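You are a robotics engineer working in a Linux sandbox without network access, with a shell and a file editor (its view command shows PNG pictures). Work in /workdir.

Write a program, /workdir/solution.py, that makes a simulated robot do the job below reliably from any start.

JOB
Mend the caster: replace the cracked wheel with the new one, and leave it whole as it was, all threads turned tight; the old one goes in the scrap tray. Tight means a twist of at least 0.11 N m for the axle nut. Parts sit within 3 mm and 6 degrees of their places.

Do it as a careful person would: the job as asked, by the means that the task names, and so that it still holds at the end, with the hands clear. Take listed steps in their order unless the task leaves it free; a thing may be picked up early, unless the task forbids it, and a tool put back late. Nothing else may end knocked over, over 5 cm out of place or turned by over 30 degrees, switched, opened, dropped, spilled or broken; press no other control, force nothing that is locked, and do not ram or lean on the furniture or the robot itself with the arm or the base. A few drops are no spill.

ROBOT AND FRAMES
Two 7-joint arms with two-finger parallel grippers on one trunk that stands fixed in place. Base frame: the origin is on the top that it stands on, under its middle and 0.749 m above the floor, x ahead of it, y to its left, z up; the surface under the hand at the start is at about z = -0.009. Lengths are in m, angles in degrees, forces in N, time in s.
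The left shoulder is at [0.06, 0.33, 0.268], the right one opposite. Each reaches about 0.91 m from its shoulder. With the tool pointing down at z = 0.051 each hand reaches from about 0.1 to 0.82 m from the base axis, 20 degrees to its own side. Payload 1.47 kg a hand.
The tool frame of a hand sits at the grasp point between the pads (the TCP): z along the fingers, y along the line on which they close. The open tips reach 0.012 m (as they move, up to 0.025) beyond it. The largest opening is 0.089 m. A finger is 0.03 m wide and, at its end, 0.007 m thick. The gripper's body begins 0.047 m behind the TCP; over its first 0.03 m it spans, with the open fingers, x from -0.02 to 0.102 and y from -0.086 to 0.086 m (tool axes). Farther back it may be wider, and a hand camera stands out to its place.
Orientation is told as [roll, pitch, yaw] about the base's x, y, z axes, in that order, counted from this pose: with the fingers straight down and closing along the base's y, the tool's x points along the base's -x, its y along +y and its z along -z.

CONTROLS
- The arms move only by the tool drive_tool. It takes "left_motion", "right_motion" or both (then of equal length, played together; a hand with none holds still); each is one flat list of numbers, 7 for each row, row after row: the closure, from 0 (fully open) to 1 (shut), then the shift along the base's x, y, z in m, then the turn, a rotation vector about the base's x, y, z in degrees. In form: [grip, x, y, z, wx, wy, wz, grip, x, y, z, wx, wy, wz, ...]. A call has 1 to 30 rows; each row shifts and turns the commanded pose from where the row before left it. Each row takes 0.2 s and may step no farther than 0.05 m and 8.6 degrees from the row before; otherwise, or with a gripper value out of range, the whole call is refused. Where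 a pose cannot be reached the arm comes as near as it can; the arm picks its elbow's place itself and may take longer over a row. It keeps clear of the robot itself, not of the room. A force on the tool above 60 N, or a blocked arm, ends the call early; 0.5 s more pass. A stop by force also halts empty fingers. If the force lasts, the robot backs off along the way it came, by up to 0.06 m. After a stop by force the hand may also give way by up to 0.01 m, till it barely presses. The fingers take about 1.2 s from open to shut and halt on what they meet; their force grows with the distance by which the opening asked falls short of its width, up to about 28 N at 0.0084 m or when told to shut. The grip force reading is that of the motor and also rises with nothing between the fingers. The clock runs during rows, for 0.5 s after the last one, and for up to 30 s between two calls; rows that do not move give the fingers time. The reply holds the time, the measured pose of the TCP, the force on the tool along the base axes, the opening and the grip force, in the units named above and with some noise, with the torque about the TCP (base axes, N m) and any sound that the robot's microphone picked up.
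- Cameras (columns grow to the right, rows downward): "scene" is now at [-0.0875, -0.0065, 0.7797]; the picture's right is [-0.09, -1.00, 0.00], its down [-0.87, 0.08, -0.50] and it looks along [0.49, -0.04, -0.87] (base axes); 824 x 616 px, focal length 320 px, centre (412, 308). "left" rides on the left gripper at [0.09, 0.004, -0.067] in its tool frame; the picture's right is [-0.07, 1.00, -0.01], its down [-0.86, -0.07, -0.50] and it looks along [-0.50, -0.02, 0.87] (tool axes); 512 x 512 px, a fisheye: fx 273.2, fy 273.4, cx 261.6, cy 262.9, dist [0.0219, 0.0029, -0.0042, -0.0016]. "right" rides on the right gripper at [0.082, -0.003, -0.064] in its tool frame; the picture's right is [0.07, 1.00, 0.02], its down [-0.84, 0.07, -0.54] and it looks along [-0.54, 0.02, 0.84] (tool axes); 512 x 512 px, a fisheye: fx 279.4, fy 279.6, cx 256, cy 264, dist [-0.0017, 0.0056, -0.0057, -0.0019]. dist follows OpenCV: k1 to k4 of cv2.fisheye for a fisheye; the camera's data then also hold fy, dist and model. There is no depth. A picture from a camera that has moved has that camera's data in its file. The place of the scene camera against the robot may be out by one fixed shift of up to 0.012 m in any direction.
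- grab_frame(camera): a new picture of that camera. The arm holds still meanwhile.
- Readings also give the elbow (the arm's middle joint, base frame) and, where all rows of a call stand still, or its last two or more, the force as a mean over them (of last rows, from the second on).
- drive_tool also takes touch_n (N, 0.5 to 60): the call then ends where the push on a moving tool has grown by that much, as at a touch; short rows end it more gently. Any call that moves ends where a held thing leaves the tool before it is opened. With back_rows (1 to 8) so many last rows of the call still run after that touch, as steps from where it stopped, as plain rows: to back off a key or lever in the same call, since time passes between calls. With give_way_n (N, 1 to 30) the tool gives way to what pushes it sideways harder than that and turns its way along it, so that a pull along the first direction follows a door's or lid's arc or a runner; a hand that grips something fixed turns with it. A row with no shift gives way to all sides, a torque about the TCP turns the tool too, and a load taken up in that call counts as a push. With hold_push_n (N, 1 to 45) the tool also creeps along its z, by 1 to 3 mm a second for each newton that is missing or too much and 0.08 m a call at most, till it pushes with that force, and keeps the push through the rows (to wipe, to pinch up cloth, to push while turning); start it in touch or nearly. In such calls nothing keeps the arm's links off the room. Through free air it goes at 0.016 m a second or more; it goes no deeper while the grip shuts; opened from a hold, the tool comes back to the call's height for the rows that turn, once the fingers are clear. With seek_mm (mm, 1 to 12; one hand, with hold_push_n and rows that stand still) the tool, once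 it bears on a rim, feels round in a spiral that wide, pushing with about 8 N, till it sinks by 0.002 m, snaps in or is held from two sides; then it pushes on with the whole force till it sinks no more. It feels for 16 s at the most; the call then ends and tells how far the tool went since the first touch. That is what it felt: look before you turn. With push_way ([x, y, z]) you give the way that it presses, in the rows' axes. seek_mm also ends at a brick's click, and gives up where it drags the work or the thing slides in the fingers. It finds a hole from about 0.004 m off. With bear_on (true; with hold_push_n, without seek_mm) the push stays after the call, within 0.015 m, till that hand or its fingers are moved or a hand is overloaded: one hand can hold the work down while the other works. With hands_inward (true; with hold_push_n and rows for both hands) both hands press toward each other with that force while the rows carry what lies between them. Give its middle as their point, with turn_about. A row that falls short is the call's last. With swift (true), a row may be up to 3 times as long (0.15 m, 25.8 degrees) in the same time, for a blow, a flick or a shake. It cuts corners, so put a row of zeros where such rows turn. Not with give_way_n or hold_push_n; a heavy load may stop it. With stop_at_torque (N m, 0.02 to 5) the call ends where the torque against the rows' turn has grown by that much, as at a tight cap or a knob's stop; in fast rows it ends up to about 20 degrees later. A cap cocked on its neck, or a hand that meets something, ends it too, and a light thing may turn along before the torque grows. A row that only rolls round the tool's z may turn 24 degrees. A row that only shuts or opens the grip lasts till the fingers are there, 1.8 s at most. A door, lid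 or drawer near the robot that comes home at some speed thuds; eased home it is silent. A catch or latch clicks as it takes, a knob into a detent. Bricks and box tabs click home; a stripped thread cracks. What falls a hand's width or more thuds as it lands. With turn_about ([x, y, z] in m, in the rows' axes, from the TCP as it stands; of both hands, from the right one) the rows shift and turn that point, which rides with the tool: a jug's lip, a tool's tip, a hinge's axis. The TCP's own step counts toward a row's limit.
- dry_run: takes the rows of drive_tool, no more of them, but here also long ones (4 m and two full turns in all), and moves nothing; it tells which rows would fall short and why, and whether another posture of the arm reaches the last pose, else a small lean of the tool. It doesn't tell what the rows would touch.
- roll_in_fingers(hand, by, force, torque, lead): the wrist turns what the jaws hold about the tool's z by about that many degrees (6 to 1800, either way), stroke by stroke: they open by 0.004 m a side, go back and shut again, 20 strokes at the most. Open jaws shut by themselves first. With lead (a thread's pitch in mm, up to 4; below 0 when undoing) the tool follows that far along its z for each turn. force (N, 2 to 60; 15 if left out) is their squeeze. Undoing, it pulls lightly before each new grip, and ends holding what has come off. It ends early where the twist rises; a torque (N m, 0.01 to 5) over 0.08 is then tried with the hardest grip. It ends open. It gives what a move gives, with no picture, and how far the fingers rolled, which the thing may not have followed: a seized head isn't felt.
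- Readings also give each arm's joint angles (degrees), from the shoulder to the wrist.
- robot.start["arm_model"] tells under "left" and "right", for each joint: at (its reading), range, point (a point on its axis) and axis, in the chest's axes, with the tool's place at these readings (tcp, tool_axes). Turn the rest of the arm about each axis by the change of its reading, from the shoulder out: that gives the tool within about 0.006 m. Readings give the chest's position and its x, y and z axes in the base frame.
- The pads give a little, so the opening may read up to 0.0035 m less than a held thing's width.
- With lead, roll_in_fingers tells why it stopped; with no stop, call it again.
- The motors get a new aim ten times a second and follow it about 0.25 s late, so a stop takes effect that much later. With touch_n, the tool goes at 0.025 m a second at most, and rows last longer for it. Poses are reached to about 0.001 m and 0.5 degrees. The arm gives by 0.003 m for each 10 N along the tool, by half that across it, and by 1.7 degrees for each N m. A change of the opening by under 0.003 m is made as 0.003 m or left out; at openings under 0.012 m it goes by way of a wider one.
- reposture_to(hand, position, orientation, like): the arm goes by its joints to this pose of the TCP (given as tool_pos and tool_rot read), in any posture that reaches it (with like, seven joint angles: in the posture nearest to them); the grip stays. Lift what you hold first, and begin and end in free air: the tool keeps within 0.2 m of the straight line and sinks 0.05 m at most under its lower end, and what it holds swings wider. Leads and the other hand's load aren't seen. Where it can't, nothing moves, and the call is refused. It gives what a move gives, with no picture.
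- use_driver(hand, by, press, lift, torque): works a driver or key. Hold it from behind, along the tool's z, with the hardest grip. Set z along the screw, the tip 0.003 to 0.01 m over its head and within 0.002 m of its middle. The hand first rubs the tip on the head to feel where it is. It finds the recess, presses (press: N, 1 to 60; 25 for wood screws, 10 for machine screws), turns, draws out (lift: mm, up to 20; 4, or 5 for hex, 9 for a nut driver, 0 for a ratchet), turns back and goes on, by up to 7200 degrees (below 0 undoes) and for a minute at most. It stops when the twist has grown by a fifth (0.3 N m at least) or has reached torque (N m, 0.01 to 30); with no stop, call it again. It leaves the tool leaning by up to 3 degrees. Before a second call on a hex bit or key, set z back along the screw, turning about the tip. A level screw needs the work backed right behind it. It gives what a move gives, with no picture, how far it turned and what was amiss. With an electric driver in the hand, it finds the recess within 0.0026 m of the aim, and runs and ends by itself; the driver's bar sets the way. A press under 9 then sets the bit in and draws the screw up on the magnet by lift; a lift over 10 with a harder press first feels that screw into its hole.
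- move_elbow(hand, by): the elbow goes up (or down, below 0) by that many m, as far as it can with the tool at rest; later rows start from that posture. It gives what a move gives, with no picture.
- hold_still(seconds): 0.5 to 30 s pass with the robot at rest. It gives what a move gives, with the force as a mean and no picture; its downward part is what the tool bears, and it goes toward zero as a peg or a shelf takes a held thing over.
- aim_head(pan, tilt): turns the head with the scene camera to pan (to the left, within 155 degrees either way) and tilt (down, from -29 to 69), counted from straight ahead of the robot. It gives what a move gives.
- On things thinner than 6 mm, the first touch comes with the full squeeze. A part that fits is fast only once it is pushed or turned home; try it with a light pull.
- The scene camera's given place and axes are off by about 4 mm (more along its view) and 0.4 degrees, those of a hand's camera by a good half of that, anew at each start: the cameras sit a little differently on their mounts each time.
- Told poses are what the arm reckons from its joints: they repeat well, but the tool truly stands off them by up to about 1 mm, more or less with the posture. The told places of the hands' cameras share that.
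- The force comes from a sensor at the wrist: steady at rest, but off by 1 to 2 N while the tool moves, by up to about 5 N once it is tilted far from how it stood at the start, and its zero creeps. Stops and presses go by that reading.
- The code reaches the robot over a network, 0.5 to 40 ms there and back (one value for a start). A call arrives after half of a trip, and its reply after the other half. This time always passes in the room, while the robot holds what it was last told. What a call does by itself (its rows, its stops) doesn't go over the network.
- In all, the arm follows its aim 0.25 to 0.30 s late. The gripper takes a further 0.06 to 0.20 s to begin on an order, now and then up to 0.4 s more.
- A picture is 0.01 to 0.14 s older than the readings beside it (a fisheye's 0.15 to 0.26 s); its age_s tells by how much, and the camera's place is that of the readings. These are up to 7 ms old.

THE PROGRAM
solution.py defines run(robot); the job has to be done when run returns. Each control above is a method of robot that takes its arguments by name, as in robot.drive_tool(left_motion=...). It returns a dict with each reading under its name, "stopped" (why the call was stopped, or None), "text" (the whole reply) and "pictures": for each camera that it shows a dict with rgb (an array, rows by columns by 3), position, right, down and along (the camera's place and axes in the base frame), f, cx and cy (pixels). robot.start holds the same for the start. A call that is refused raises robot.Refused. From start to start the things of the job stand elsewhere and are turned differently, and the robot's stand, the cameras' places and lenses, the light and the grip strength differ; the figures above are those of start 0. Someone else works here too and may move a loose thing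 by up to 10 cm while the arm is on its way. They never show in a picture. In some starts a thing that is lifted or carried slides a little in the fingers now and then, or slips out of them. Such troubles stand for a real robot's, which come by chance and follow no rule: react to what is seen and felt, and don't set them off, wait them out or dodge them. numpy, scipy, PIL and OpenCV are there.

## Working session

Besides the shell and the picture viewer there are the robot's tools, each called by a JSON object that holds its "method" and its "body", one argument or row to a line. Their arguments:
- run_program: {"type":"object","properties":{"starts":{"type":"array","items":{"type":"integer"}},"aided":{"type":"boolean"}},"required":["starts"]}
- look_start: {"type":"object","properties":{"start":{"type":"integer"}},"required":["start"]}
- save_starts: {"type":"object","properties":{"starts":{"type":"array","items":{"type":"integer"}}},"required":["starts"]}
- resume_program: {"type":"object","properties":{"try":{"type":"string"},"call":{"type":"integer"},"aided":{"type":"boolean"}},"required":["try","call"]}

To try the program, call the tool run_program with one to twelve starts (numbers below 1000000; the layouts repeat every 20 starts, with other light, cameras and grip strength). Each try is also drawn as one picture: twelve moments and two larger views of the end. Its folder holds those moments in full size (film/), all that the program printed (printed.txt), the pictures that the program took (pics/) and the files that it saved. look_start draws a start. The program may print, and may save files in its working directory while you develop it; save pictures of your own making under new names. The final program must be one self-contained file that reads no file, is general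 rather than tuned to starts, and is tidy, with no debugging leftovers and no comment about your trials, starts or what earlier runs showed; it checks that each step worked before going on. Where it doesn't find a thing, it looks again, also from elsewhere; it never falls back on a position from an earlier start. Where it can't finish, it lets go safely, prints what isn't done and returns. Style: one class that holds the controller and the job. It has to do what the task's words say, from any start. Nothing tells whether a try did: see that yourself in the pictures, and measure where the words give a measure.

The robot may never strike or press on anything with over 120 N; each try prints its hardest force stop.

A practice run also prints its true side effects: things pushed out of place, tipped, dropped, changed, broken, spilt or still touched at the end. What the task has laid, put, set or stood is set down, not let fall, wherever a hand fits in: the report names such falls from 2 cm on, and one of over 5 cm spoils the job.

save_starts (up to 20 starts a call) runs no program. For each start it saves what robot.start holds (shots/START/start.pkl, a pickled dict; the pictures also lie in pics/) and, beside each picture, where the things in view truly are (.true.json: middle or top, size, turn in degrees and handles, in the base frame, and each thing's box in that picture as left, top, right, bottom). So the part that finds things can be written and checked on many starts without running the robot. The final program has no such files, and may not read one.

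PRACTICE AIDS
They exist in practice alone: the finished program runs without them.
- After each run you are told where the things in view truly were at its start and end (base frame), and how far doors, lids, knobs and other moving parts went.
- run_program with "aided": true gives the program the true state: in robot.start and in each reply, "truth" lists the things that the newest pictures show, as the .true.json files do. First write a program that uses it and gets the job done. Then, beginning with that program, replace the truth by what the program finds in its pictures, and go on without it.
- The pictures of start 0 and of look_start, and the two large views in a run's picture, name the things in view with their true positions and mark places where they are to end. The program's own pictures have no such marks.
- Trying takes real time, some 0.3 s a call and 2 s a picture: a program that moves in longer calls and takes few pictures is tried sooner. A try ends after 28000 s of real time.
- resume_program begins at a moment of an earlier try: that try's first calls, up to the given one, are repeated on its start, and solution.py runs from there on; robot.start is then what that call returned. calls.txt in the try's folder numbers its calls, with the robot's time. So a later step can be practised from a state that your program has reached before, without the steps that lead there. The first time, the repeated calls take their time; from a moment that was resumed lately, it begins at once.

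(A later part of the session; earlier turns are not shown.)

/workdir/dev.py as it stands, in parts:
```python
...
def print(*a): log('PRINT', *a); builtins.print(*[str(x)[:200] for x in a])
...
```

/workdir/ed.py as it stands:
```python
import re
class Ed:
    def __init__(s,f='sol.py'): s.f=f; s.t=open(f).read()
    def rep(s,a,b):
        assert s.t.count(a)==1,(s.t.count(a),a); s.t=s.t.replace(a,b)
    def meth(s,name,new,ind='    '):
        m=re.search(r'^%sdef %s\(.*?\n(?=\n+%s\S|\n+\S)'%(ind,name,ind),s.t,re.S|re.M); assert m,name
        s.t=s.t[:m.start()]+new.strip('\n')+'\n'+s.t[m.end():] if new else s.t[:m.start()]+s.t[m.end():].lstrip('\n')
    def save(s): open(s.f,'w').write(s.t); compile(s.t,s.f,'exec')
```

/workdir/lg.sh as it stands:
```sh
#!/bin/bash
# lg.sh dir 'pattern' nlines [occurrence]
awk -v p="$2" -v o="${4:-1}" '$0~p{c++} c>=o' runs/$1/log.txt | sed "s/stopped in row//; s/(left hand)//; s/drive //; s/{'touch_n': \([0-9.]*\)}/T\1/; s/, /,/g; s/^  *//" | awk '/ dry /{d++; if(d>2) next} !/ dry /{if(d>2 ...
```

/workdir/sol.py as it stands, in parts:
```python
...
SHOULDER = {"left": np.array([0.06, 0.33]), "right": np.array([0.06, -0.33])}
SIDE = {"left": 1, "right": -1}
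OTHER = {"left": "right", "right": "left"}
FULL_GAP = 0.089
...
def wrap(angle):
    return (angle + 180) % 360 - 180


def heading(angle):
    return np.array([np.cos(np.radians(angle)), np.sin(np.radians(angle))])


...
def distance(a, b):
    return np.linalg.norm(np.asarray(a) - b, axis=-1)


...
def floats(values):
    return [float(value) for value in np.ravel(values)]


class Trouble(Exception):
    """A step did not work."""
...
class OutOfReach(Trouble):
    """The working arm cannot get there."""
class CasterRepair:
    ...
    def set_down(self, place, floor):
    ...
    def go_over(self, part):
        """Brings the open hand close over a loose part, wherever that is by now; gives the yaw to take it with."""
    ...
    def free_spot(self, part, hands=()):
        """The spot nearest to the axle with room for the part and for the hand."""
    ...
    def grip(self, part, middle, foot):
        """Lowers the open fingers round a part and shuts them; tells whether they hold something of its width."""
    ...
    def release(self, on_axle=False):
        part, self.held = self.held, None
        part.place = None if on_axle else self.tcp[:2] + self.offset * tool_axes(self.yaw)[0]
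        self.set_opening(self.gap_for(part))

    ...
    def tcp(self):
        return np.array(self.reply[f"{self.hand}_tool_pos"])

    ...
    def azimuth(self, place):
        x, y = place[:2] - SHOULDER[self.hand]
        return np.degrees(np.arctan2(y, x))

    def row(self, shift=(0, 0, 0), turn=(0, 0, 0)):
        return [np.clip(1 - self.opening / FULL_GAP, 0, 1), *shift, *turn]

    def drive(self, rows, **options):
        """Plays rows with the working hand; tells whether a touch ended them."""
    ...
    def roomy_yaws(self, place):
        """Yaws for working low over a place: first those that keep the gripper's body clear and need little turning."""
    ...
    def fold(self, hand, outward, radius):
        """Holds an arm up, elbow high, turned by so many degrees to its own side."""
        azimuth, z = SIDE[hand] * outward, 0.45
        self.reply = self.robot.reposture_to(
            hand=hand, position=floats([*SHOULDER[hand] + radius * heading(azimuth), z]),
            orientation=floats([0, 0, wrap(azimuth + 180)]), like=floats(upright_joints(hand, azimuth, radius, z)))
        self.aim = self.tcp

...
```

```bash
cd /workdir && W=330 ./lg.sh 016_start37 '> measure_c' 7; echo; W=330 ./lg.sh 016_start33 '> fit .new' 30 | grep -v '^T\|match'; echo;  W=330 ./lg.sh 016_start35 '> fit .new' 70 | grep  'dry\|hand_over\|out of r' | head -12;  W=330 ./lg.sh 016_start23 'Stopped' 5 | tail -4
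```

```text
> measure_caster ()
#9  t 16.2 [0.3986,0.207,0.4496] [0.1,0.0,159.8] F [-0.5,-0.2,0.3] M [0.04,-0.07,-0.01] g 0.0  
> free_spot (cap)
#10 pic 2 scene
< free_spot [0.406,-0.128]
#11 dry [1.0,0.007,-0.335,0.0,0.0,0.0,0.0,1.0,0.0,0.0,-0.435,0.0,0.0,0.0] left hand would fall short: row 1 (row 1: the arm is stretched; short by 0.011 m and 0.0 degrees; another posture of the arm reaches the last pose)
#12 dry [1.0,0.0,-0.0,0.0,0.0,0.0,0.0,1.0,0.007,-0.335,0.0,0.0,0.0,0.0,1.0,0.0,0.0,-0.435,0.0,0.0,0.0] left hand would fall short: row 2 (row 2: the arm is stretched; short by 0.011 m and 0.0 degrees; another posture of the arm reaches the last pose)

> fit (new wheel)
> pick_up (new wheel)
#167  t 385.0 [0.2515,0.063,0.1647] [-0.2,0.0,109.6] F [0.3,0.5,-0.3] M [-0.08,0.07,-0.02] g 0.0549  
#168 dry [0.387,0.005,-0.419,0.0,0.0,0.0,105.0,0.387,0.0,0.0,-0.119,0.0,0.0,0.0] left hand would fall short: row 1 (row 1: the arm is stretched; short by 0.006 m and 1.0 degrees; another posture of the arm reaches the last pose)
#169 dry [0.387,0.0,-0.0,0.0,0.0,0.0,105.0,0.387,0.005,-0.419,0.0,0.0,0.0,0.0,0.387,0.0,0.0,-0.119,0.0,0.0,0.0] left hand would fall short: row 2 (row 2: the arm is stretched; short by 0.005 m and 0.0 degrees; another posture of the arm reaches the last pose)
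(72 dry)
> hand_over (new wheel)
#240  t 386.3 [0.251,0.0627,0.25] [-0.1,0.0,109.7] F [0.2,0.7,-0.3] M [-0.1,0.05,-0.01] g 0.0549  
#241  t 388.0 [0.2586,0.0535,0.4299] [-0.2,0.0,109.7] F [0.4,0.5,-0.2] M [-0.08,0.08,-0.01] g 0.0549  
#242  t 389.6 [-0.2767,-0.3775,0.4297] [0.1,0.1,8.0] F [-0.3,0.0,0.2] M [-0.02,-0.05,-0.02] g 0.0889  
#243 repos  t 394.1 [-0.2768,-0.3774,0.4298] [0.0,0.0,8.0] F [0.0,0.3,0.1] M [-0.04,0.0,-0.02] g 0.0889  
#244 repos  t 395.8 [-0.2766,-0.3777,0.4298] [0.0,0.0,8.0] F [0.1,0.3,0.1] M [-0.05,0.01,-0.01] g 0.0889  
#245 repos  t 400.0 [0.3979,-0.2061,0.4503] [-0.2,0.0,-160.0] F [0.0,0.2,0.3] M [-0.02,0.0,-0.01] g 0.0889  
#247  t 402.9 [0.2562,-0.3562,0.1645] [-0.1,0.3,-145.1] F [0.1,0.2,-0.1] M [-0.02,0.02,-0.02] g 0.0549  
> close_look (new wheel)
#248  t 403.6 [0.2557,-0.3562,0.1466] [-0.1,0.2,-145.1] F [0.0,0.3,0.4] M [-0.05,0.01,-0.01] g 0.0549  
#249 hold_  t 404.6 [0.2557,-0.3562,0.1465] [-0.1,0.2,-145.1] F [0.1,0.1,0.2] M [-0.02,0.02,-0.01] g 0.0549  
#250 pic 25 right
< close_look ([0.2511,-0.3525],-145.1000)
#251  t 405.6 [0.2559,-0.3564,0.1651] [0.0,0.3,-145.0] F [-0.6,0.6,0.4] M [-0.09,-0.08,-0.01] g 0.0549  
#253  t 406.5 [0.2513,-0.3526,0.1646] [0.1,0.2,-160.0] F [0.3,0.0,-0.1] M [-0.01,0.05,-0.02] g 0.0549  
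> close_look (new wheel)
#254  t 407.2 [0.2513,-0.3522,0.1458] [0.0,0.2,-159.9] F [0.1,0.0,0.3] M [0.0,0.01,-0.02] g 0.0549  
#255 hold_  t 408.2 [0.2515,-0.3522,0.1462] [0.0,0.2,-159.8] F [0.2,-0.1,0.2] M [0.0,0.04,-0.01] g 0.0549  
#256 pic 26 right

#195 dry [0.0,0.06,-0.053,0.0,0.0,0.0,15.0,0.0,0.0,0.0,-0.12,0.0,0.0,0.0] left hand would fall short: row 1,2 (row 1: the arm is stretched; short by 0.062 m and 12.0 degrees; no clear posture reaches the last pose from here; it does 
#196 dry [0.0,0.0,-0.0,0.0,0.0,0.0,15.0,0.0,0.06,-0.053,0.0,0.0,0.0,0.0,0.0,0.0,0.0,-0.12,0.0,0.0,0.0] left hand would fall short: row 2,3 (row 2: the arm is stretched; short by 0.061 m and 0.0 degrees; no clear posture reaches the last pose from here; it does w
(72 dry)
> hand_over (new wheel)
#267  t 413.3 [0.2166,-0.3445,0.2216] [0.0,-0.2,-145.6] F [0.3,0.0,-0.5] M [0.0,0.05,-0.01] g 0.0888  ['left hand out of reach,approached as far as the arm can: row 3 (row 3: the arm is stretched; short by 0.028 m and 0.0 degrees)']
PRINT Trying again to fit the new wheel: a move was cut short (hand out of reach).
#269 dry [0.002,0.061,-0.054,0.0,0.0,0.0,15.0,0.002,0.0,0.0,-0.176,0.0,0.0,0.0] left hand would fall short: row 1,2 (row 1: the arm is stretched; short by 0.08 m and 15.0 degrees; no clear posture reaches the last pose from here; it does w
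#270 dry [0.002,0.0,-0.0,0.0,0.0,0.0,15.0,0.002,0.061,-0.054,0.0,0.0,0.0,0.0,0.002,0.0,0.0,-0.176,0.0,0.0,0.0] left hand would fall short: row 2,3 (row 2: the arm is stretched; short by 0.08 m and 0.0 degrees; no clear posture reaches the last pose from here; it does wi
(72 dry)
> hand_over (new wheel)
#341  t 417.4 [0.2163,-0.3428,0.23] [0.0,-0.1,-145.6] F [-0.1,0.1,-0.6] M [-0.01,-0.01,0.0] g 0.0888  ['left hand out of reach,approached as far as the arm can: row 1 (row 1: the arm is stretched; short by 0.02 m and 0.0 degrees)']
PRINT Trying again to fit the new wheel: a move was cut short (hand out of reach).
#263  t 520.0 [-0.0336,-0.1927,0.2395] [-0.3,-0.1,-58.7] F [0.3,0.3,-0.3] M [-0.01,0.07,0.02] g 0.0541  ['left hand out of reach,approached as far as the arm can: row 7 (row 7: the arm would meet the other arm; short by 0.029 m and 0.0 degrees)']
#264 hold_  t 521.6 [-0.0336,-0.1927,0.239] [-0.2,-0.1,-58.7] F [0.1,0.3,-0.3] M [-0.01,0.04,0.02] g 0.0541  
PRINT The hand was not taken all the way back: a move was cut short (hand out of reach).
STATE table -0.0091 size 0.9903 axis [0.1883,-0.1175] scene [0.0052,-0.0047] cam ([0.0011,-0.0038],[0.0019,-0.0038],[0.0015,-0.0043],[0.0014,-0.0042],[0.0006,-0.0032],[0.0011,-0.004])
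```

```bash
cd /workdir && python3 - <<'E'
from ed import Ed
e=Ed()
e.rep("    floor: float = 0.0  # z of its foot there","    perch: float = 0.0  # of its foot above the table there")
e.t=e.t.replace("self.held, part.place, part.floor = None, self.tcp[:2], self.table","self.held, part.place, part.perch = None, self.tcp[:2], 0")
e.rep("self.held.floor = floor","self.held.perch = floor - self.table")
e.t=e.t.replace("part.floor","self.foot(part)")
e.rep('''    def park(self, part):''','''    def foot(self, part):
        return self.table + part.perch

    def park(self, part):''')
e.meth('pick_up','''
    def pick_up(self, part, may_hand_over=True):
        try:
            yaw = self.go_over(part)
        except OutOfReach:
            if not may_hand_over:
                raise
            self.hand_over(part)
            yaw = self.go_over(part)
        self.move(part.place, self.foot(part) + part.height + 0.037, wrap(yaw - self.yaw))
        if not self.grip(part, part.place, self.foot(part)):
            raise Trouble(f"the fingers missed the {part.name}")
        self.rise()
''')
e.meth('hand_over','''
    def hand_over(self, part):
        """Has the other arm bring a part within reach."""
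        worker = self.hand
        self.take_up_station(OTHER[worker])
        try:
            self.pick_up(part, may_hand_over=False)
            self.set_down(self.free_spot(part, SHOULDER), self.table)
        finally:
            self.let_go()
            self.take_up_station(worker)
''')
e.meth('withdraw','''
    def let_go(self):
        """Sets down whatever is still held on what lies under it."""
        if self.held:
            self.move(z=self.table + self.hang - 0.005, step=0.003, touch=4)
            self.release()

    def withdraw(self):
        for step in (self.let_go, self.draw_back):
            try:
                step()
            except (Trouble, self.robot.Refused) as trouble:
                print(f"While taking the hand away: {trouble}.")
''')
e.meth('move','''
    def move(self, xy=None, z=None, turn=None, opening=None, step=0.035, touch=None):
        """Moves the TCP in a straight line; with touch, stops at that force and tells whether it did.

        With a turn about the vertical, even of zero, a tool that has come to lean is set upright as well.
        """
        target = np.array([*(self.aim[:2] if xy is None else xy), self.aim[2] if z is None else z])
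        shift, turns = target - self.aim, np.zeros(3)
        if turn is not None:
            roll, pitch, yaw = self.reply[f"{self.hand}_tool_rot"]
            lean = roll * heading(yaw) + pitch * heading(yaw + 90)
            turns = np.array([*-lean * (np.linalg.norm(lean) > 0.45), turn])
        if opening is not None:
            self.opening = opening
        count = int(np.ceil(max(np.linalg.norm(shift) / step, np.linalg.norm(turns) / 8, 1)))
        for done in range(0, count, 30):
            rows = [self.row(shift / count, turns / count)] * min(30, count - done)
            if self.drive(rows, **({"touch_n": touch} if touch else {})):
                self.aim = np.array([*target[:2], self.tcp[2]])
                return True
        self.aim = target + (0.3 * (self.tcp - target) if xy is None else 0)
        return False
''')
e.rep("self.move(self.axis, opening=opening)","self.move(self.axis, turn=0, opening=opening)")
e.rep("            self.move(in_line)\n","            self.move(in_line, turn=0)\n")
e.meth('rise','''
    def over(self, place):
        """The point at travel height over a place, or as near to that as the stretched arm comes."""
        z, outward = self.travel_height, place - SHOULDER[self.hand]
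        limit = 0.07 + np.sqrt(0.649 ** 2 - (z - 0.021) ** 2)
        return np.array([*SHOULDER[self.hand] + outward * min(1, limit / np.linalg.norm(outward)), z])

    def rise(self):
        if self.aim[2] < self.travel_height - 0.002:
            on_axle = self.held and distance(self.aim[:2], self.axis) < 0.01
            self.move(self.over(self.aim[:2])[:2], self.travel_height, step=0.008 if on_axle else 0.025)
''')
e.meth('travel','''
    def travel(self, place, lowest=None, yaw=None, opening=None):
        """Goes over a place at a safe height, with a yaw at which the hand can then go down to the lowest z."""
        self.rise()
        start, end = self.aim, self.over(place)
        descent = [] if lowest is None else [self.row([*place, lowest + 0.02] - end), self.row((0, 0, -0.02))]
        swing = wrap(self.azimuth(place) - self.azimuth(start))
        wrist = self.reply[f"{self.hand}_joint angles"][6] * SIDE[self.hand]
        choices = self.roomy_yaws(place) if yaw is None else [yaw]
        for choice in choices if distance(place, SHOULDER[self.hand]) < FULL_REACH else []:
            turn = wrap(wrist + choice - self.yaw - swing) - wrist + swing
            for stops, turns in (([end], [turn]), ([start, end], [turn, 0]), ([end, end], [0, turn])):
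                rows = [self.row(leg, (0, 0, angle)) for leg, angle in zip(np.diff([start, *stops], axis=0), turns)]
                verdict = self.robot.dry_run(**{f"{self.hand}_motion": floats(rows + descent)})["text"]
                if "every row is in reach" in verdict:
                    for stop, angle in zip(stops, turns):
                        self.move(stop[:2], stop[2], angle, opening, step=0.025 if self.held else 0.035)
                    return
        raise OutOfReach(f"the {self.hand} arm does not reach {np.round(place, 2)}")
''')
e.rep("FULL_GAP = 0.089\n","FULL_GAP = 0.089\nFULL_REACH = 0.722\n")
e.rep("self.travel(centre + shift, self.travel_height, opening=FULL_GAP)","self.travel(self.over(centre + shift)[:2], opening=FULL_GAP)")
e.rep("self.travel(SHOULDER[self.hand] + [0.36, 0], self.travel_height)","self.travel(SHOULDER[self.hand] + [0.36, 0])")
e.meth('take_up_station','''
    def draw_back(self):
        """Takes the hand up and in toward its shoulder, well clear of the work."""
        if self.aim[2] < 0.22 and self.head_room is not None:
            self.travel(SHOULDER[self.hand] + 0.34 * heading(-45 * SIDE[self.hand]))
        self.move(SHOULDER[self.hand] + 0.34 * heading(self.azimuth(self.aim)), 0.43)

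    def take_up_station(self, worker):
        """Turns the other arm to the back and makes this one the working arm."""
        for self.hand in (OTHER[worker], worker):
            self.aim, self.opening = self.tcp, self.gap
            self.draw_back()
        for hand, stops, radius in ((OTHER[worker], (120, 172), 0.48), (worker, (-20,), 0.36)):
            for outward in stops:
                self.fold(hand, outward, radius)
''')
e.rep('''        self.scene_error += seen_from_afar - self.axis
''','''        self.scene_error += seen_from_afar - self.axis
        self.new_wheel.place -= seen_from_afar - self.axis
''')
e.save()
E
cat sol.py dev.py > solution.py; for d in runs/016*; do grep -h '      T ' $d/log.txt | grep -E 'scrap|tape|mallet|rest|leaflet' | sed 's/\[.*//' | sort | uniq -c | awk -v d=$d '$1>1{print d,$0}'; done; for s in 26 39; do grep -B4 -h 'slipped' runs/016_start$s/log.txt | cut -c1-170; done; grep -h -c seek_mm runs/016*/log.txt | tr '\n' ' '; grep -h '< match' runs/016*/log.txt | sed 's/.*,//; s/)//' | sort -n | head -12 | tr '\n' ' '
```

```text
< grip True
    #183 drive  t 398.6 [0.3158, -0.239, 0.1266] [0.0, 0.0, 125.0] F [0.5, -0.2, -0.2] M [0.03, 0.07, -0.02] g 0.016 stopped in row 4 (left hand): the held thing left the
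    #184 hold_  t 400.1 [0.3163, -0.2392, 0.1267] [0.0, 0.0, 125.0] F [0.3, -0.1, 0.1] M [0.02, 0.05, -0.02] g 0.0  
    #185 drive  t 401.9 [0.3162, -0.2392, 0.1266] [0.0, 0.0, 125.0] F [0.2, -0.1, 0.2] M [0.02, 0.04, -0.02] g 0.0544  
PRINT Trying again to fit the new wheel: the new wheel slipped out of the fingers.
< grip True
    #221 drive  t 493.6 [0.2731, 0.1488, 0.1363] [0.3, 0.0, 139.4] F [0.6, 0.0, -0.3] M [0.0, 0.1, -0.01] g 0.0 stopped in row 5 (left hand): the held thing left the tool
    #222 hold_  t 495.1 [0.2732, 0.1485, 0.136] [0.3, -0.1, 139.4] F [0.5, -0.1, -0.1] M [0.0, 0.09, -0.01] g 0.0  
    #223 drive  t 496.9 [0.2732, 0.1485, 0.1359] [0.3, -0.1, 139.4] F [0.6, -0.2, -0.2] M [0.02, 0.09, -0.01] g 0.0537  
PRINT Trying again to fit the new wheel: the new wheel slipped out of the fingers.
0 0 4 2 0 0 3 0 0 0 9 7 0.0000 0.0676 0.4430 0.4698 0.4762 0.4873 0.4991 0.4999 0.5001 0.5017 0.5037 0.5043 
```

{"method": "run_program", "body": {
  "starts": [22,23,47,28,33,35,37,49,50,52,54,56],
  "aided": true
}}

```text
start 22: the program ran to its end; ended at 783 s after 347 calls; force stops 0; side effects: none; picture: runs/017_start22/film.png
truly, at the start (base frame, m): 
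truly, at the end (base frame, m): new wheel middle [0.222, -0.14, 0.047], turned 119.0 degrees; thread guard middle [0.223, -0.14, 0.07], turned -86.0 degrees; thick washer middle [0.222, -0.14, 0.086], turned 96.0 degrees; axle nut middle [0.222, -0.14, 0.094], turned 38.0 degrees; axle cap middle [0.222, -0.14, 0.109], turned -79.0 degrees; cracked wheel middle [0.219, 0.113, 0.012], turned -85.0 degrees; scrap top [0.22, 0.106, -0.004], turned -81.0 degrees; scrap tray middle [0.22, 0.106, 0.01], turned -81.0 degrees
The caster is mended and the cracked wheel lies in the scrap tray.
t 783.1

start 23: the program ran to its end; ended at 603 s after 319 calls; force stops 0; side effects: cw scrap was pushed out of place; picture: runs/017_start23/film.png
truly, at the start (base frame, m): new wheel middle [-0.011, -0.178, 0.005], turned -75.0 degrees; thread guard middle [0.188, -0.118, 0.066], turned -95.0 degrees; axle spacer middle [0.188, -0.118, 0.076], turned -95.0 degrees; thick washer middle [0.188, -0.118, 0.083], turned -95.0 degrees; axle nut middle [0.188, -0.118, 0.091], turned -95.0 degrees; axle cap middle [0.188, -0.118, 0.105], turned -95.0 degrees; cracked wheel middle [0.188, -0.118, 0.045], turned -95.0 degrees; scrap top [0.237, 0.103, -0.006], turned -88.0 degrees; caster leaflet middle [0.402, -0.433, 0.115], turned -80.0 degrees; duct tape middle [0.514, 0.047, 0.015], turned -123.0 degrees; rubber mallet middle [0.538, 0.371, 0.019], turned -72.0 degrees; scrap tray middle [0.237, 0.103, 0.008], turned -88.0 degrees
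truly, at the end (base frame, m): new wheel middle [0.189, -0.117, 0.045], turned 72.0 degrees; wheel bearing middle [0.188, -0.117, 0.061], turned -104.0 degrees; thread guard middle [0.344, -0.11, -0.004], turned -102.0 degrees; axle spacer middle [0.406, 0.379, -0.005], turned -95.0 degrees; thick washer middle [0.341, 0.333, -0.008], turned -95.0 degrees; axle nut middle [0.403, 0.293, -0.005], turned 46.0 degrees; axle cap middle [0.333, 0.26, -0.002], turned -96.0 degrees; cracked wheel middle [0.298, 0.017, 0.01], turned -108.0 degrees; scrap top [0.296, 0.017, -0.006], turned -102.0 degrees; scrap tray middle [0.296, 0.017, 0.008], turned -102.0 degrees
Trying again to fit the guard: the fingers missed the guard.
Trying again to fit the guard: the fingers missed the guard.
Trying again to fit the guard: the fingers missed the guard.
Trying again to fit the guard: the fingers missed the guard.
Trying again to fit the guard: the fingers missed the guard.
Stopped, because the fingers missed the guard. Not done: fit the guard; fit the spacer; fit the washer; fit the nut; fit the cap.
t 603.3

start 47: the program ran to its end; ended at 916 s after 391 calls; force stops 0; side effects: none; picture: runs/017_start47/film.png
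truly, at the start (base frame, m): new wheel middle [0.153, -0.206, 0.006], turned -85.0 degrees; thread guard middle [0.305, -0.088, 0.067], turned -96.0 degrees; thick washer middle [0.305, -0.088, 0.083], turned -96.0 degrees; axle nut middle [0.305, -0.088, 0.091], turned -96.0 degrees; axle cap middle [0.305, -0.088, 0.106], turned -96.0 degrees; cracked wheel middle [0.305, -0.088, 0.045], turned -96.0 degrees; scrap top [0.357, 0.129, -0.005], turned -109.0 degrees; scrap tray middle [0.357, 0.129, 0.008], turned -109.0 degrees; caster leaflet middle [0.537, -0.314, 0.125], turned -96.0 degrees; rubber mallet middle [0.645, 0.349, 0.02], turned -132.0 degrees; duct tape middle [0.641, 0.044, 0.016], turned 86.0 degrees
truly, at the end (base frame, m): new wheel middle [0.305, -0.087, 0.045], turned 143.0 degrees; thread guard middle [0.304, -0.087, 0.067], turned 174.0 degrees; thick washer middle [0.305, -0.088, 0.083], turned -95.0 degrees; axle nut middle [0.305, -0.088, 0.091], turned -19.0 degrees; axle cap middle [0.305, -0.088, 0.106], turned -72.0 degrees; cracked wheel middle [0.357, 0.127, 0.01], turned -96.0 degrees; scrap top [0.357, 0.129, -0.005], turned -109.0 degrees; scrap tray middle [0.357, 0.129, 0.008], turned -109.0 degrees
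Trying again to fit the new wheel: the fingers missed the new wheel.
The caster is mended and the cracked wheel lies in the scrap tray.
t 916.3

start 28: the program ran to its end; ended at 826 s after 363 calls; force stops 0; side effects: none; picture: runs/017_start28/film.png
truly, at the start (base frame, m): new wheel middle [0.327, -0.329, 0.01], turned 86.0 degrees; thread guard middle [0.295, -0.138, 0.07], turned -85.0 degrees; thick washer middle [0.295, -0.138, 0.086], turned -85.0 degrees; axle nut middle [0.295, -0.138, 0.094], turned -85.0 degrees; axle cap middle [0.295, -0.138, 0.109], turned -85.0 degrees; cracked wheel middle [0.295, -0.138, 0.048], turned -85.0 degrees; scrap top [0.303, 0.092, -0.002], turned -88.0 degrees; scrap tray middle [0.303, 0.092, 0.011], turned -88.0 degrees; rubber mallet middle [0.532, 0.338, 0.023], turned -121.0 degrees; caster leaflet middle [0.601, -0.358, 0.134], turned -85.0 degrees; duct tape middle [0.625, 0.119, 0.019], turned -103.0 degrees; washer rest middle [0.289, -0.521, 0.002], turned -32.0 degrees
truly, at the end (base frame, m): new wheel middle [0.295, -0.138, 0.048], turned 85.0 degrees; thread guard middle [0.295, -0.138, 0.07], turned 171.0 degrees; thick washer middle [0.294, -0.138, 0.086], turned -95.0 degrees; axle nut middle [0.295, -0.138, 0.094], turned 44.0 degrees; axle cap middle [0.295, -0.138, 0.109], turned -179.0 degrees; cracked wheel middle [0.303, 0.092, 0.013], turned -85.0 degrees; scrap top [0.303, 0.092, -0.002], turned -88.0 degrees; scrap tray middle [0.303, 0.092, 0.011], turned -88.0 degrees
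The caster is mended and the cracked wheel lies in the scrap tray.
t 825.6

start 33: the program ran to its end; ended at 764 s after 346 calls; force stops 0; side effects: none; picture: runs/017_start33/film.png
truly, at the start (base frame, m): new wheel middle [0.25, -0.356, 0.008], turned -143.0 degrees; thread guard middle [0.232, -0.17, 0.07], turned -90.0 degrees; thick washer middle [0.232, -0.17, 0.087], turned -90.0 degrees; axle nut middle [0.232, -0.17, 0.095], turned -90.0 degrees; axle cap middle [0.232, -0.17, 0.111], turned -90.0 degrees; cracked wheel middle [0.232, -0.17, 0.048], turned -90.0 degrees; scrap top [0.25, 0.06, -0.004], turned -93.0 degrees; caster leaflet middle [0.482, -0.402, 0.127], turned -88.0 degrees; duct tape middle [0.557, -0.019, 0.016], turned -40.0 degrees; rubber mallet middle [0.541, 0.261, 0.02], turned -109.0 degrees; scrap tray middle [0.25, 0.06, 0.01], turned -93.0 degrees
truly, at the end (base frame, m): new wheel middle [0.232, -0.171, 0.048], turned 128.0 degrees; thread guard middle [0.232, -0.17, 0.07], turned -89.0 degrees; thick washer middle [0.232, -0.17, 0.087], turned -88.0 degrees; axle nut middle [0.232, -0.17, 0.095], turned 50.0 degrees; axle cap middle [0.232, -0.17, 0.111], turned 1.0 degrees; cracked wheel middle [0.251, 0.063, 0.012], turned -90.0 degrees; scrap top [0.25, 0.06, -0.004], turned -93.0 degrees; scrap tray middle [0.25, 0.06, 0.01], turned -93.0 degrees
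The caster is mended and the cracked wheel lies in the scrap tray.
t 763.6

start 35: the program ran to its end; ended at 786 s after 381 calls; force stops 0; side effects: none; picture: runs/017_start35/film.png
truly, at the start (base frame, m): new wheel middle [0.214, -0.35, 0.009], turned -155.0 degrees; thread guard middle [0.242, -0.185, 0.07], turned -90.0 degrees; thick washer middle [0.242, -0.185, 0.087], turned -90.0 degrees; axle nut middle [0.242, -0.185, 0.095], turned -90.0 degrees; axle cap middle [0.242, -0.185, 0.11], turned -90.0 degrees; cracked wheel middle [0.242, -0.185, 0.048], turned -90.0 degrees; scrap top [0.262, 0.028, -0.003], turned -94.0 degrees; caster leaflet middle [0.511, -0.369, 0.131], turned -81.0 degrees; duct tape middle [0.566, 0.038, 0.017], turned -122.0 degrees; scrap tray middle [0.262, 0.028, 0.011], turned -94.0 degrees; rubber mallet middle [0.528, 0.318, 0.021], turned -85.0 degrees; washer rest middle [0.272, -0.567, 0.001], turned -55.0 degrees
truly, at the end (base frame, m): new wheel middle [0.242, -0.186, 0.048], turned 130.0 degrees; thread guard middle [0.242, -0.185, 0.07], turned -172.0 degrees; thick washer middle [0.242, -0.184, 0.087], turned 142.0 degrees; axle nut middle [0.242, -0.185, 0.095], turned 101.0 degrees; axle cap middle [0.242, -0.185, 0.11], turned 53.0 degrees; cracked wheel middle [0.264, 0.032, 0.013], turned -92.0 degrees; scrap top [0.262, 0.028, -0.003], turned -94.0 degrees; scrap tray middle [0.262, 0.028, 0.011], turned -94.0 degrees
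Trying again to fit the new wheel: the new wheel slipped out of the fingers.
The caster is mended and the cracked wheel lies in the scrap tray.
t 785.8

start 37: the program ran to its end; ended at 756 s after 340 calls; force stops 0; side effects: none; picture: runs/017_start37/film.png
truly, at the start (base frame, m): new wheel middle [0.236, -0.355, 0.007], turned 5.0 degrees; thread guard middle [0.224, -0.191, 0.069], turned -96.0 degrees; axle spacer middle [0.224, -0.191, 0.079], turned -96.0 degrees; thick washer middle [0.224, -0.191, 0.085], turned -96.0 degrees; axle nut middle [0.224, -0.191, 0.093], turned -96.0 degrees; axle cap middle [0.224, -0.191, 0.108], turned -96.0 degrees; cracked wheel middle [0.224, -0.191, 0.047], turned -96.0 degrees; scrap top [0.272, 0.032, -0.004], turned -89.0 degrees; caster leaflet middle [0.49, -0.481, 0.129], turned -97.0 degrees; scrap tray middle [0.272, 0.032, 0.009], turned -89.0 degrees; duct tape middle [0.597, -0.024, 0.016], turned -76.0 degrees; washer rest middle [0.128, -0.486, -0.001], turned -91.0 degrees
truly, at the end (base frame, m): new wheel middle [0.225, -0.192, 0.047], turned -100.0 degrees; thread guard middle [0.224, -0.191, 0.069], turned -97.0 degrees; thick washer middle [0.224, -0.191, 0.085], turned -96.0 degrees; axle nut middle [0.224, -0.191, 0.093], turned 30.0 degrees; axle cap middle [0.224, -0.191, 0.108], turned -102.0 degrees; cracked wheel middle [0.277, 0.033, 0.011], turned -96.0 degrees; scrap top [0.272, 0.031, -0.004], turned -89.0 degrees; scrap tray middle [0.272, 0.031, 0.009], turned -89.0 degrees
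The caster is mended and the cracked wheel lies in the scrap tray.
t 755.7

start 49: the program ran to its end; ended at 514 s after 280 calls; force stops 0; side effects: none; picture: runs/017_start49/film.png
truly, at the start (base frame, m): new wheel middle [0.188, -0.21, 0.014], turned 163.0 degrees; thread guard middle [0.222, -0.054, 0.076], turned -96.0 degrees; axle spacer middle [0.222, -0.054, 0.086], turned -96.0 degrees; thick washer middle [0.222, -0.054, 0.093], turned -96.0 degrees; axle nut middle [0.222, -0.054, 0.101], turned -96.0 degrees; axle cap middle [0.222, -0.054, 0.116], turned -96.0 degrees; cracked wheel middle [0.222, -0.054, 0.054], turned -96.0 degrees; scrap top [0.271, 0.154, 0.003], turned -95.0 degrees; caster leaflet middle [0.475, -0.322, 0.141], turned -103.0 degrees; scrap tray middle [0.271, 0.154, 0.016], turned -95.0 degrees; rubber mallet middle [0.569, 0.355, 0.027], turned -70.0 degrees; duct tape middle [0.569, 0.078, 0.025], turned -111.0 degrees; washer rest middle [0.208, -0.403, 0.006], turned 113.0 degrees
truly, at the end (base frame, m): new wheel middle [0.188, -0.21, 0.014], turned 163.0 degrees; thread guard middle [0.222, -0.054, 0.076], turned -96.0 degrees; axle spacer middle [0.444, 0.339, 0.007], turned -95.0 degrees; thick washer middle [0.454, 0.24, 0.001], turned -127.0 degrees; axle cap middle [0.342, 0.315, 0.006], turned -96.0 degrees; cracked wheel middle [0.222, -0.054, 0.054], turned -96.0 degrees; scrap top [0.271, 0.154, 0.003], turned -95.0 degrees; scrap tray middle [0.271, 0.154, 0.016], turned -95.0 degrees
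Trying again to take off the spacer: the spacer slipped out of the fingers.
Trying again to take off the spacer: the spacer was not found.
Trying again to take off the spacer: the spacer was not found.
Trying again to take off the spacer: the spacer was not found.
Trying again to take off the spacer: the spacer was not found.
Stopped, because the spacer was not found. Not done: take off the spacer; take off the guard; take off the bearing; lay the cracked wheel in the scrap tray; fit the new wheel; fit the bearing; fit the
t 513.5

start 50: the program ran to its end; ended at 761 s after 399 calls; force stops 5, the hardest at 70 N; side effects: none; picture: runs/017_start50/film.png
truly, at the start (base frame, m): new wheel middle [0.163, -0.093, 0.005], turned 121.0 degrees; thread guard middle [0.278, -0.026, 0.066], turned -93.0 degrees; thick washer middle [0.278, -0.026, 0.082], turned -93.0 degrees; axle nut middle [0.278, -0.026, 0.09], turned -93.0 degrees; axle cap middle [0.278, -0.026, 0.104], turned -93.0 degrees; cracked wheel middle [0.278, -0.026, 0.044], turned -93.0 degrees; scrap top [0.315, 0.183, -0.005], turned -101.0 degrees; scrap tray middle [0.315, 0.183, 0.009], turned -101.0 degrees; duct tape middle [0.612, 0.119, 0.014], turned -124.0 degrees; rubber mallet middle [0.611, 0.403, 0.019], turned -85.0 degrees; caster leaflet middle [0.468, -0.296, 0.119], turned -101.0 degrees
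truly, at the end (base frame, m): new wheel middle [0.279, -0.027, 0.044], turned -180.0 degrees; thread guard middle [0.278, -0.027, 0.066], turned 167.0 degrees; axle spacer middle [0.278, -0.026, 0.076], turned -106.0 degrees; thick washer middle [0.306, -0.012, 0.055], turned -5.0 degrees; axle nut middle [0.487, 0.177, -0.004], turned 63.0 degrees; axle cap middle [0.263, -0.197, -0.002], turned -93.0 degrees; cracked wheel middle [0.319, 0.182, 0.01], turned -93.0 degrees; scrap top [0.315, 0.183, -0.005], turned -101.0 degrees; scrap tray middle [0.315, 0.183, 0.009], turned -101.0 degrees
Trying again to take off the bearing: the bearing slipped out of the fingers.
Trying again to fit the guard: the fingers missed the guard.
Trying again to fit the washer: the washer slipped out of the fingers.
Trying again to fit the washer: a move was cut short (stopped in row 3 (left hand): the force on the tool passed its limit at 68 N (the readings are from after the stop); the commanded pose is now the
Trying again to fit the washer: a move was cut short (stopped in row 3 (left hand): the force on the tool passed its limit at 60 N (the readings are from after the stop); the commanded pose is now the
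Trying again to fit the washer: a move was cut short (stopped in row 3 (left hand): the force on the tool passed its limit at 70 N (the readings are from after the stop); the commanded pose is now the
Trying again to fit the washer: a move was cut short (stopped in row 3 (left hand): the force on the tool passed its limit at 68 N (the readings are from after the stop); the commanded pose is now the
Stopped, because a move was cut short (stopped in row 3 (left hand): the force on the tool passed its limit at 67 N (the readings are from after the stop); the commanded pose is now the measured one).
t 761.1

start 52: the program ran to its end; ended at 788 s after 343 calls; force stops 0; side effects: none; picture: runs/017_start52/film.png
truly, at the start (base frame, m): 
truly, at the end (base frame, m): new wheel middle [0.286, -0.032, 0.048], turned -15.0 degrees; thread guard middle [0.287, -0.032, 0.071], turned -111.0 degrees; thick washer middle [0.287, -0.032, 0.087], turned -141.0 degrees; axle nut middle [0.286, -0.032, 0.095], turned -62.0 degrees; axle cap middle [0.286, -0.032, 0.111], turned -45.0 degrees; cracked wheel middle [0.297, 0.191, 0.013], turned -85.0 degrees; scrap top [0.299, 0.19, -0.003], turned -84.0 degrees; scrap tray middle [0.299, 0.19, 0.01], turned -84.0 degrees
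Stopped, because 46 is not a number from 1 to 45. Not done: fit the cap.
t 788.1

start 54: the program ran to its end; ended at 844 s after 351 calls; force stops 0; side effects: none; picture: runs/017_start54/film.png
truly, at the start (base frame, m): new wheel middle [0.28, -0.157, 0.006], turned 173.0 degrees; thread guard middle [0.302, -0.02, 0.07], turned -87.0 degrees; thick washer middle [0.302, -0.02, 0.087], turned -87.0 degrees; axle nut middle [0.302, -0.02, 0.095], turned -87.0 degrees; axle cap middle [0.302, -0.02, 0.11], turned -87.0 degrees; cracked wheel middle [0.302, -0.02, 0.047], turned -87.0 degrees; scrap top [0.318, 0.207, -0.005], turned -86.0 degrees; scrap tray middle [0.318, 0.207, 0.009], turned -86.0 degrees; caster leaflet middle [0.579, -0.172, 0.131], turned -94.0 degrees; duct tape middle [0.601, 0.199, 0.013], turned -42.0 degrees
truly, at the end (base frame, m): new wheel middle [0.302, -0.02, 0.047], turned 173.0 degrees; thread guard middle [0.302, -0.02, 0.07], turned -89.0 degrees; thick washer middle [0.302, -0.02, 0.087], turned 157.0 degrees; axle nut middle [0.302, -0.02, 0.095], turned 15.0 degrees; axle cap middle [0.302, -0.02, 0.11], turned -124.0 degrees; cracked wheel middle [0.319, 0.205, 0.011], turned -87.0 degrees; scrap top [0.318, 0.207, -0.005], turned -86.0 degrees; scrap tray middle [0.318, 0.207, 0.009], turned -86.0 degrees
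The caster is mended and the cracked wheel lies in the scrap tray.
t 843.6

start 56: the program ran to its end; ended at 812 s after 341 calls; force stops 0; side effects: none; picture: runs/017_start56/film.png
truly, at the start (base frame, m): new wheel middle [0.188, -0.17, 0.012], turned 32.0 degrees; thread guard middle [0.215, -0.021, 0.072], turned -91.0 degrees; axle spacer middle [0.215, -0.021, 0.081], turned -91.0 degrees; thick washer middle [0.215, -0.021, 0.087], turned -91.0 degrees; axle nut middle [0.215, -0.021, 0.095], turned -91.0 degrees; axle cap middle [0.215, -0.021, 0.109], turned -91.0 degrees; cracked wheel middle [0.215, -0.021, 0.05], turned -91.0 degrees; scrap top [0.25, 0.187, 0.002], turned -101.0 degrees; duct tape middle [0.513, 0.171, 0.023], turned -38.0 degrees; rubber mallet middle [0.52, 0.466, 0.026], turned -113.0 degrees; scrap tray middle [0.25, 0.187, 0.015], turned -101.0 degrees; caster leaflet middle [0.447, -0.348, 0.13], turned -83.0 degrees
truly, at the end (base frame, m): new wheel middle [0.215, -0.02, 0.05], turned 46.0 degrees; thread guard middle [0.216, -0.021, 0.072], turned -93.0 degrees; thick washer middle [0.216, -0.021, 0.087], turned -92.0 degrees; axle nut middle [0.215, -0.021, 0.095], turned -5.0 degrees; axle cap middle [0.215, -0.021, 0.109], turned -56.0 degrees; cracked wheel middle [0.25, 0.188, 0.016], turned -99.0 degrees; scrap top [0.25, 0.187, 0.002], turned -101.0 degrees; scrap tray middle [0.25, 0.187, 0.015], turned -101.0 degrees
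The caster is mended and the cracked wheel lies in the scrap tray.
t 812.4
```

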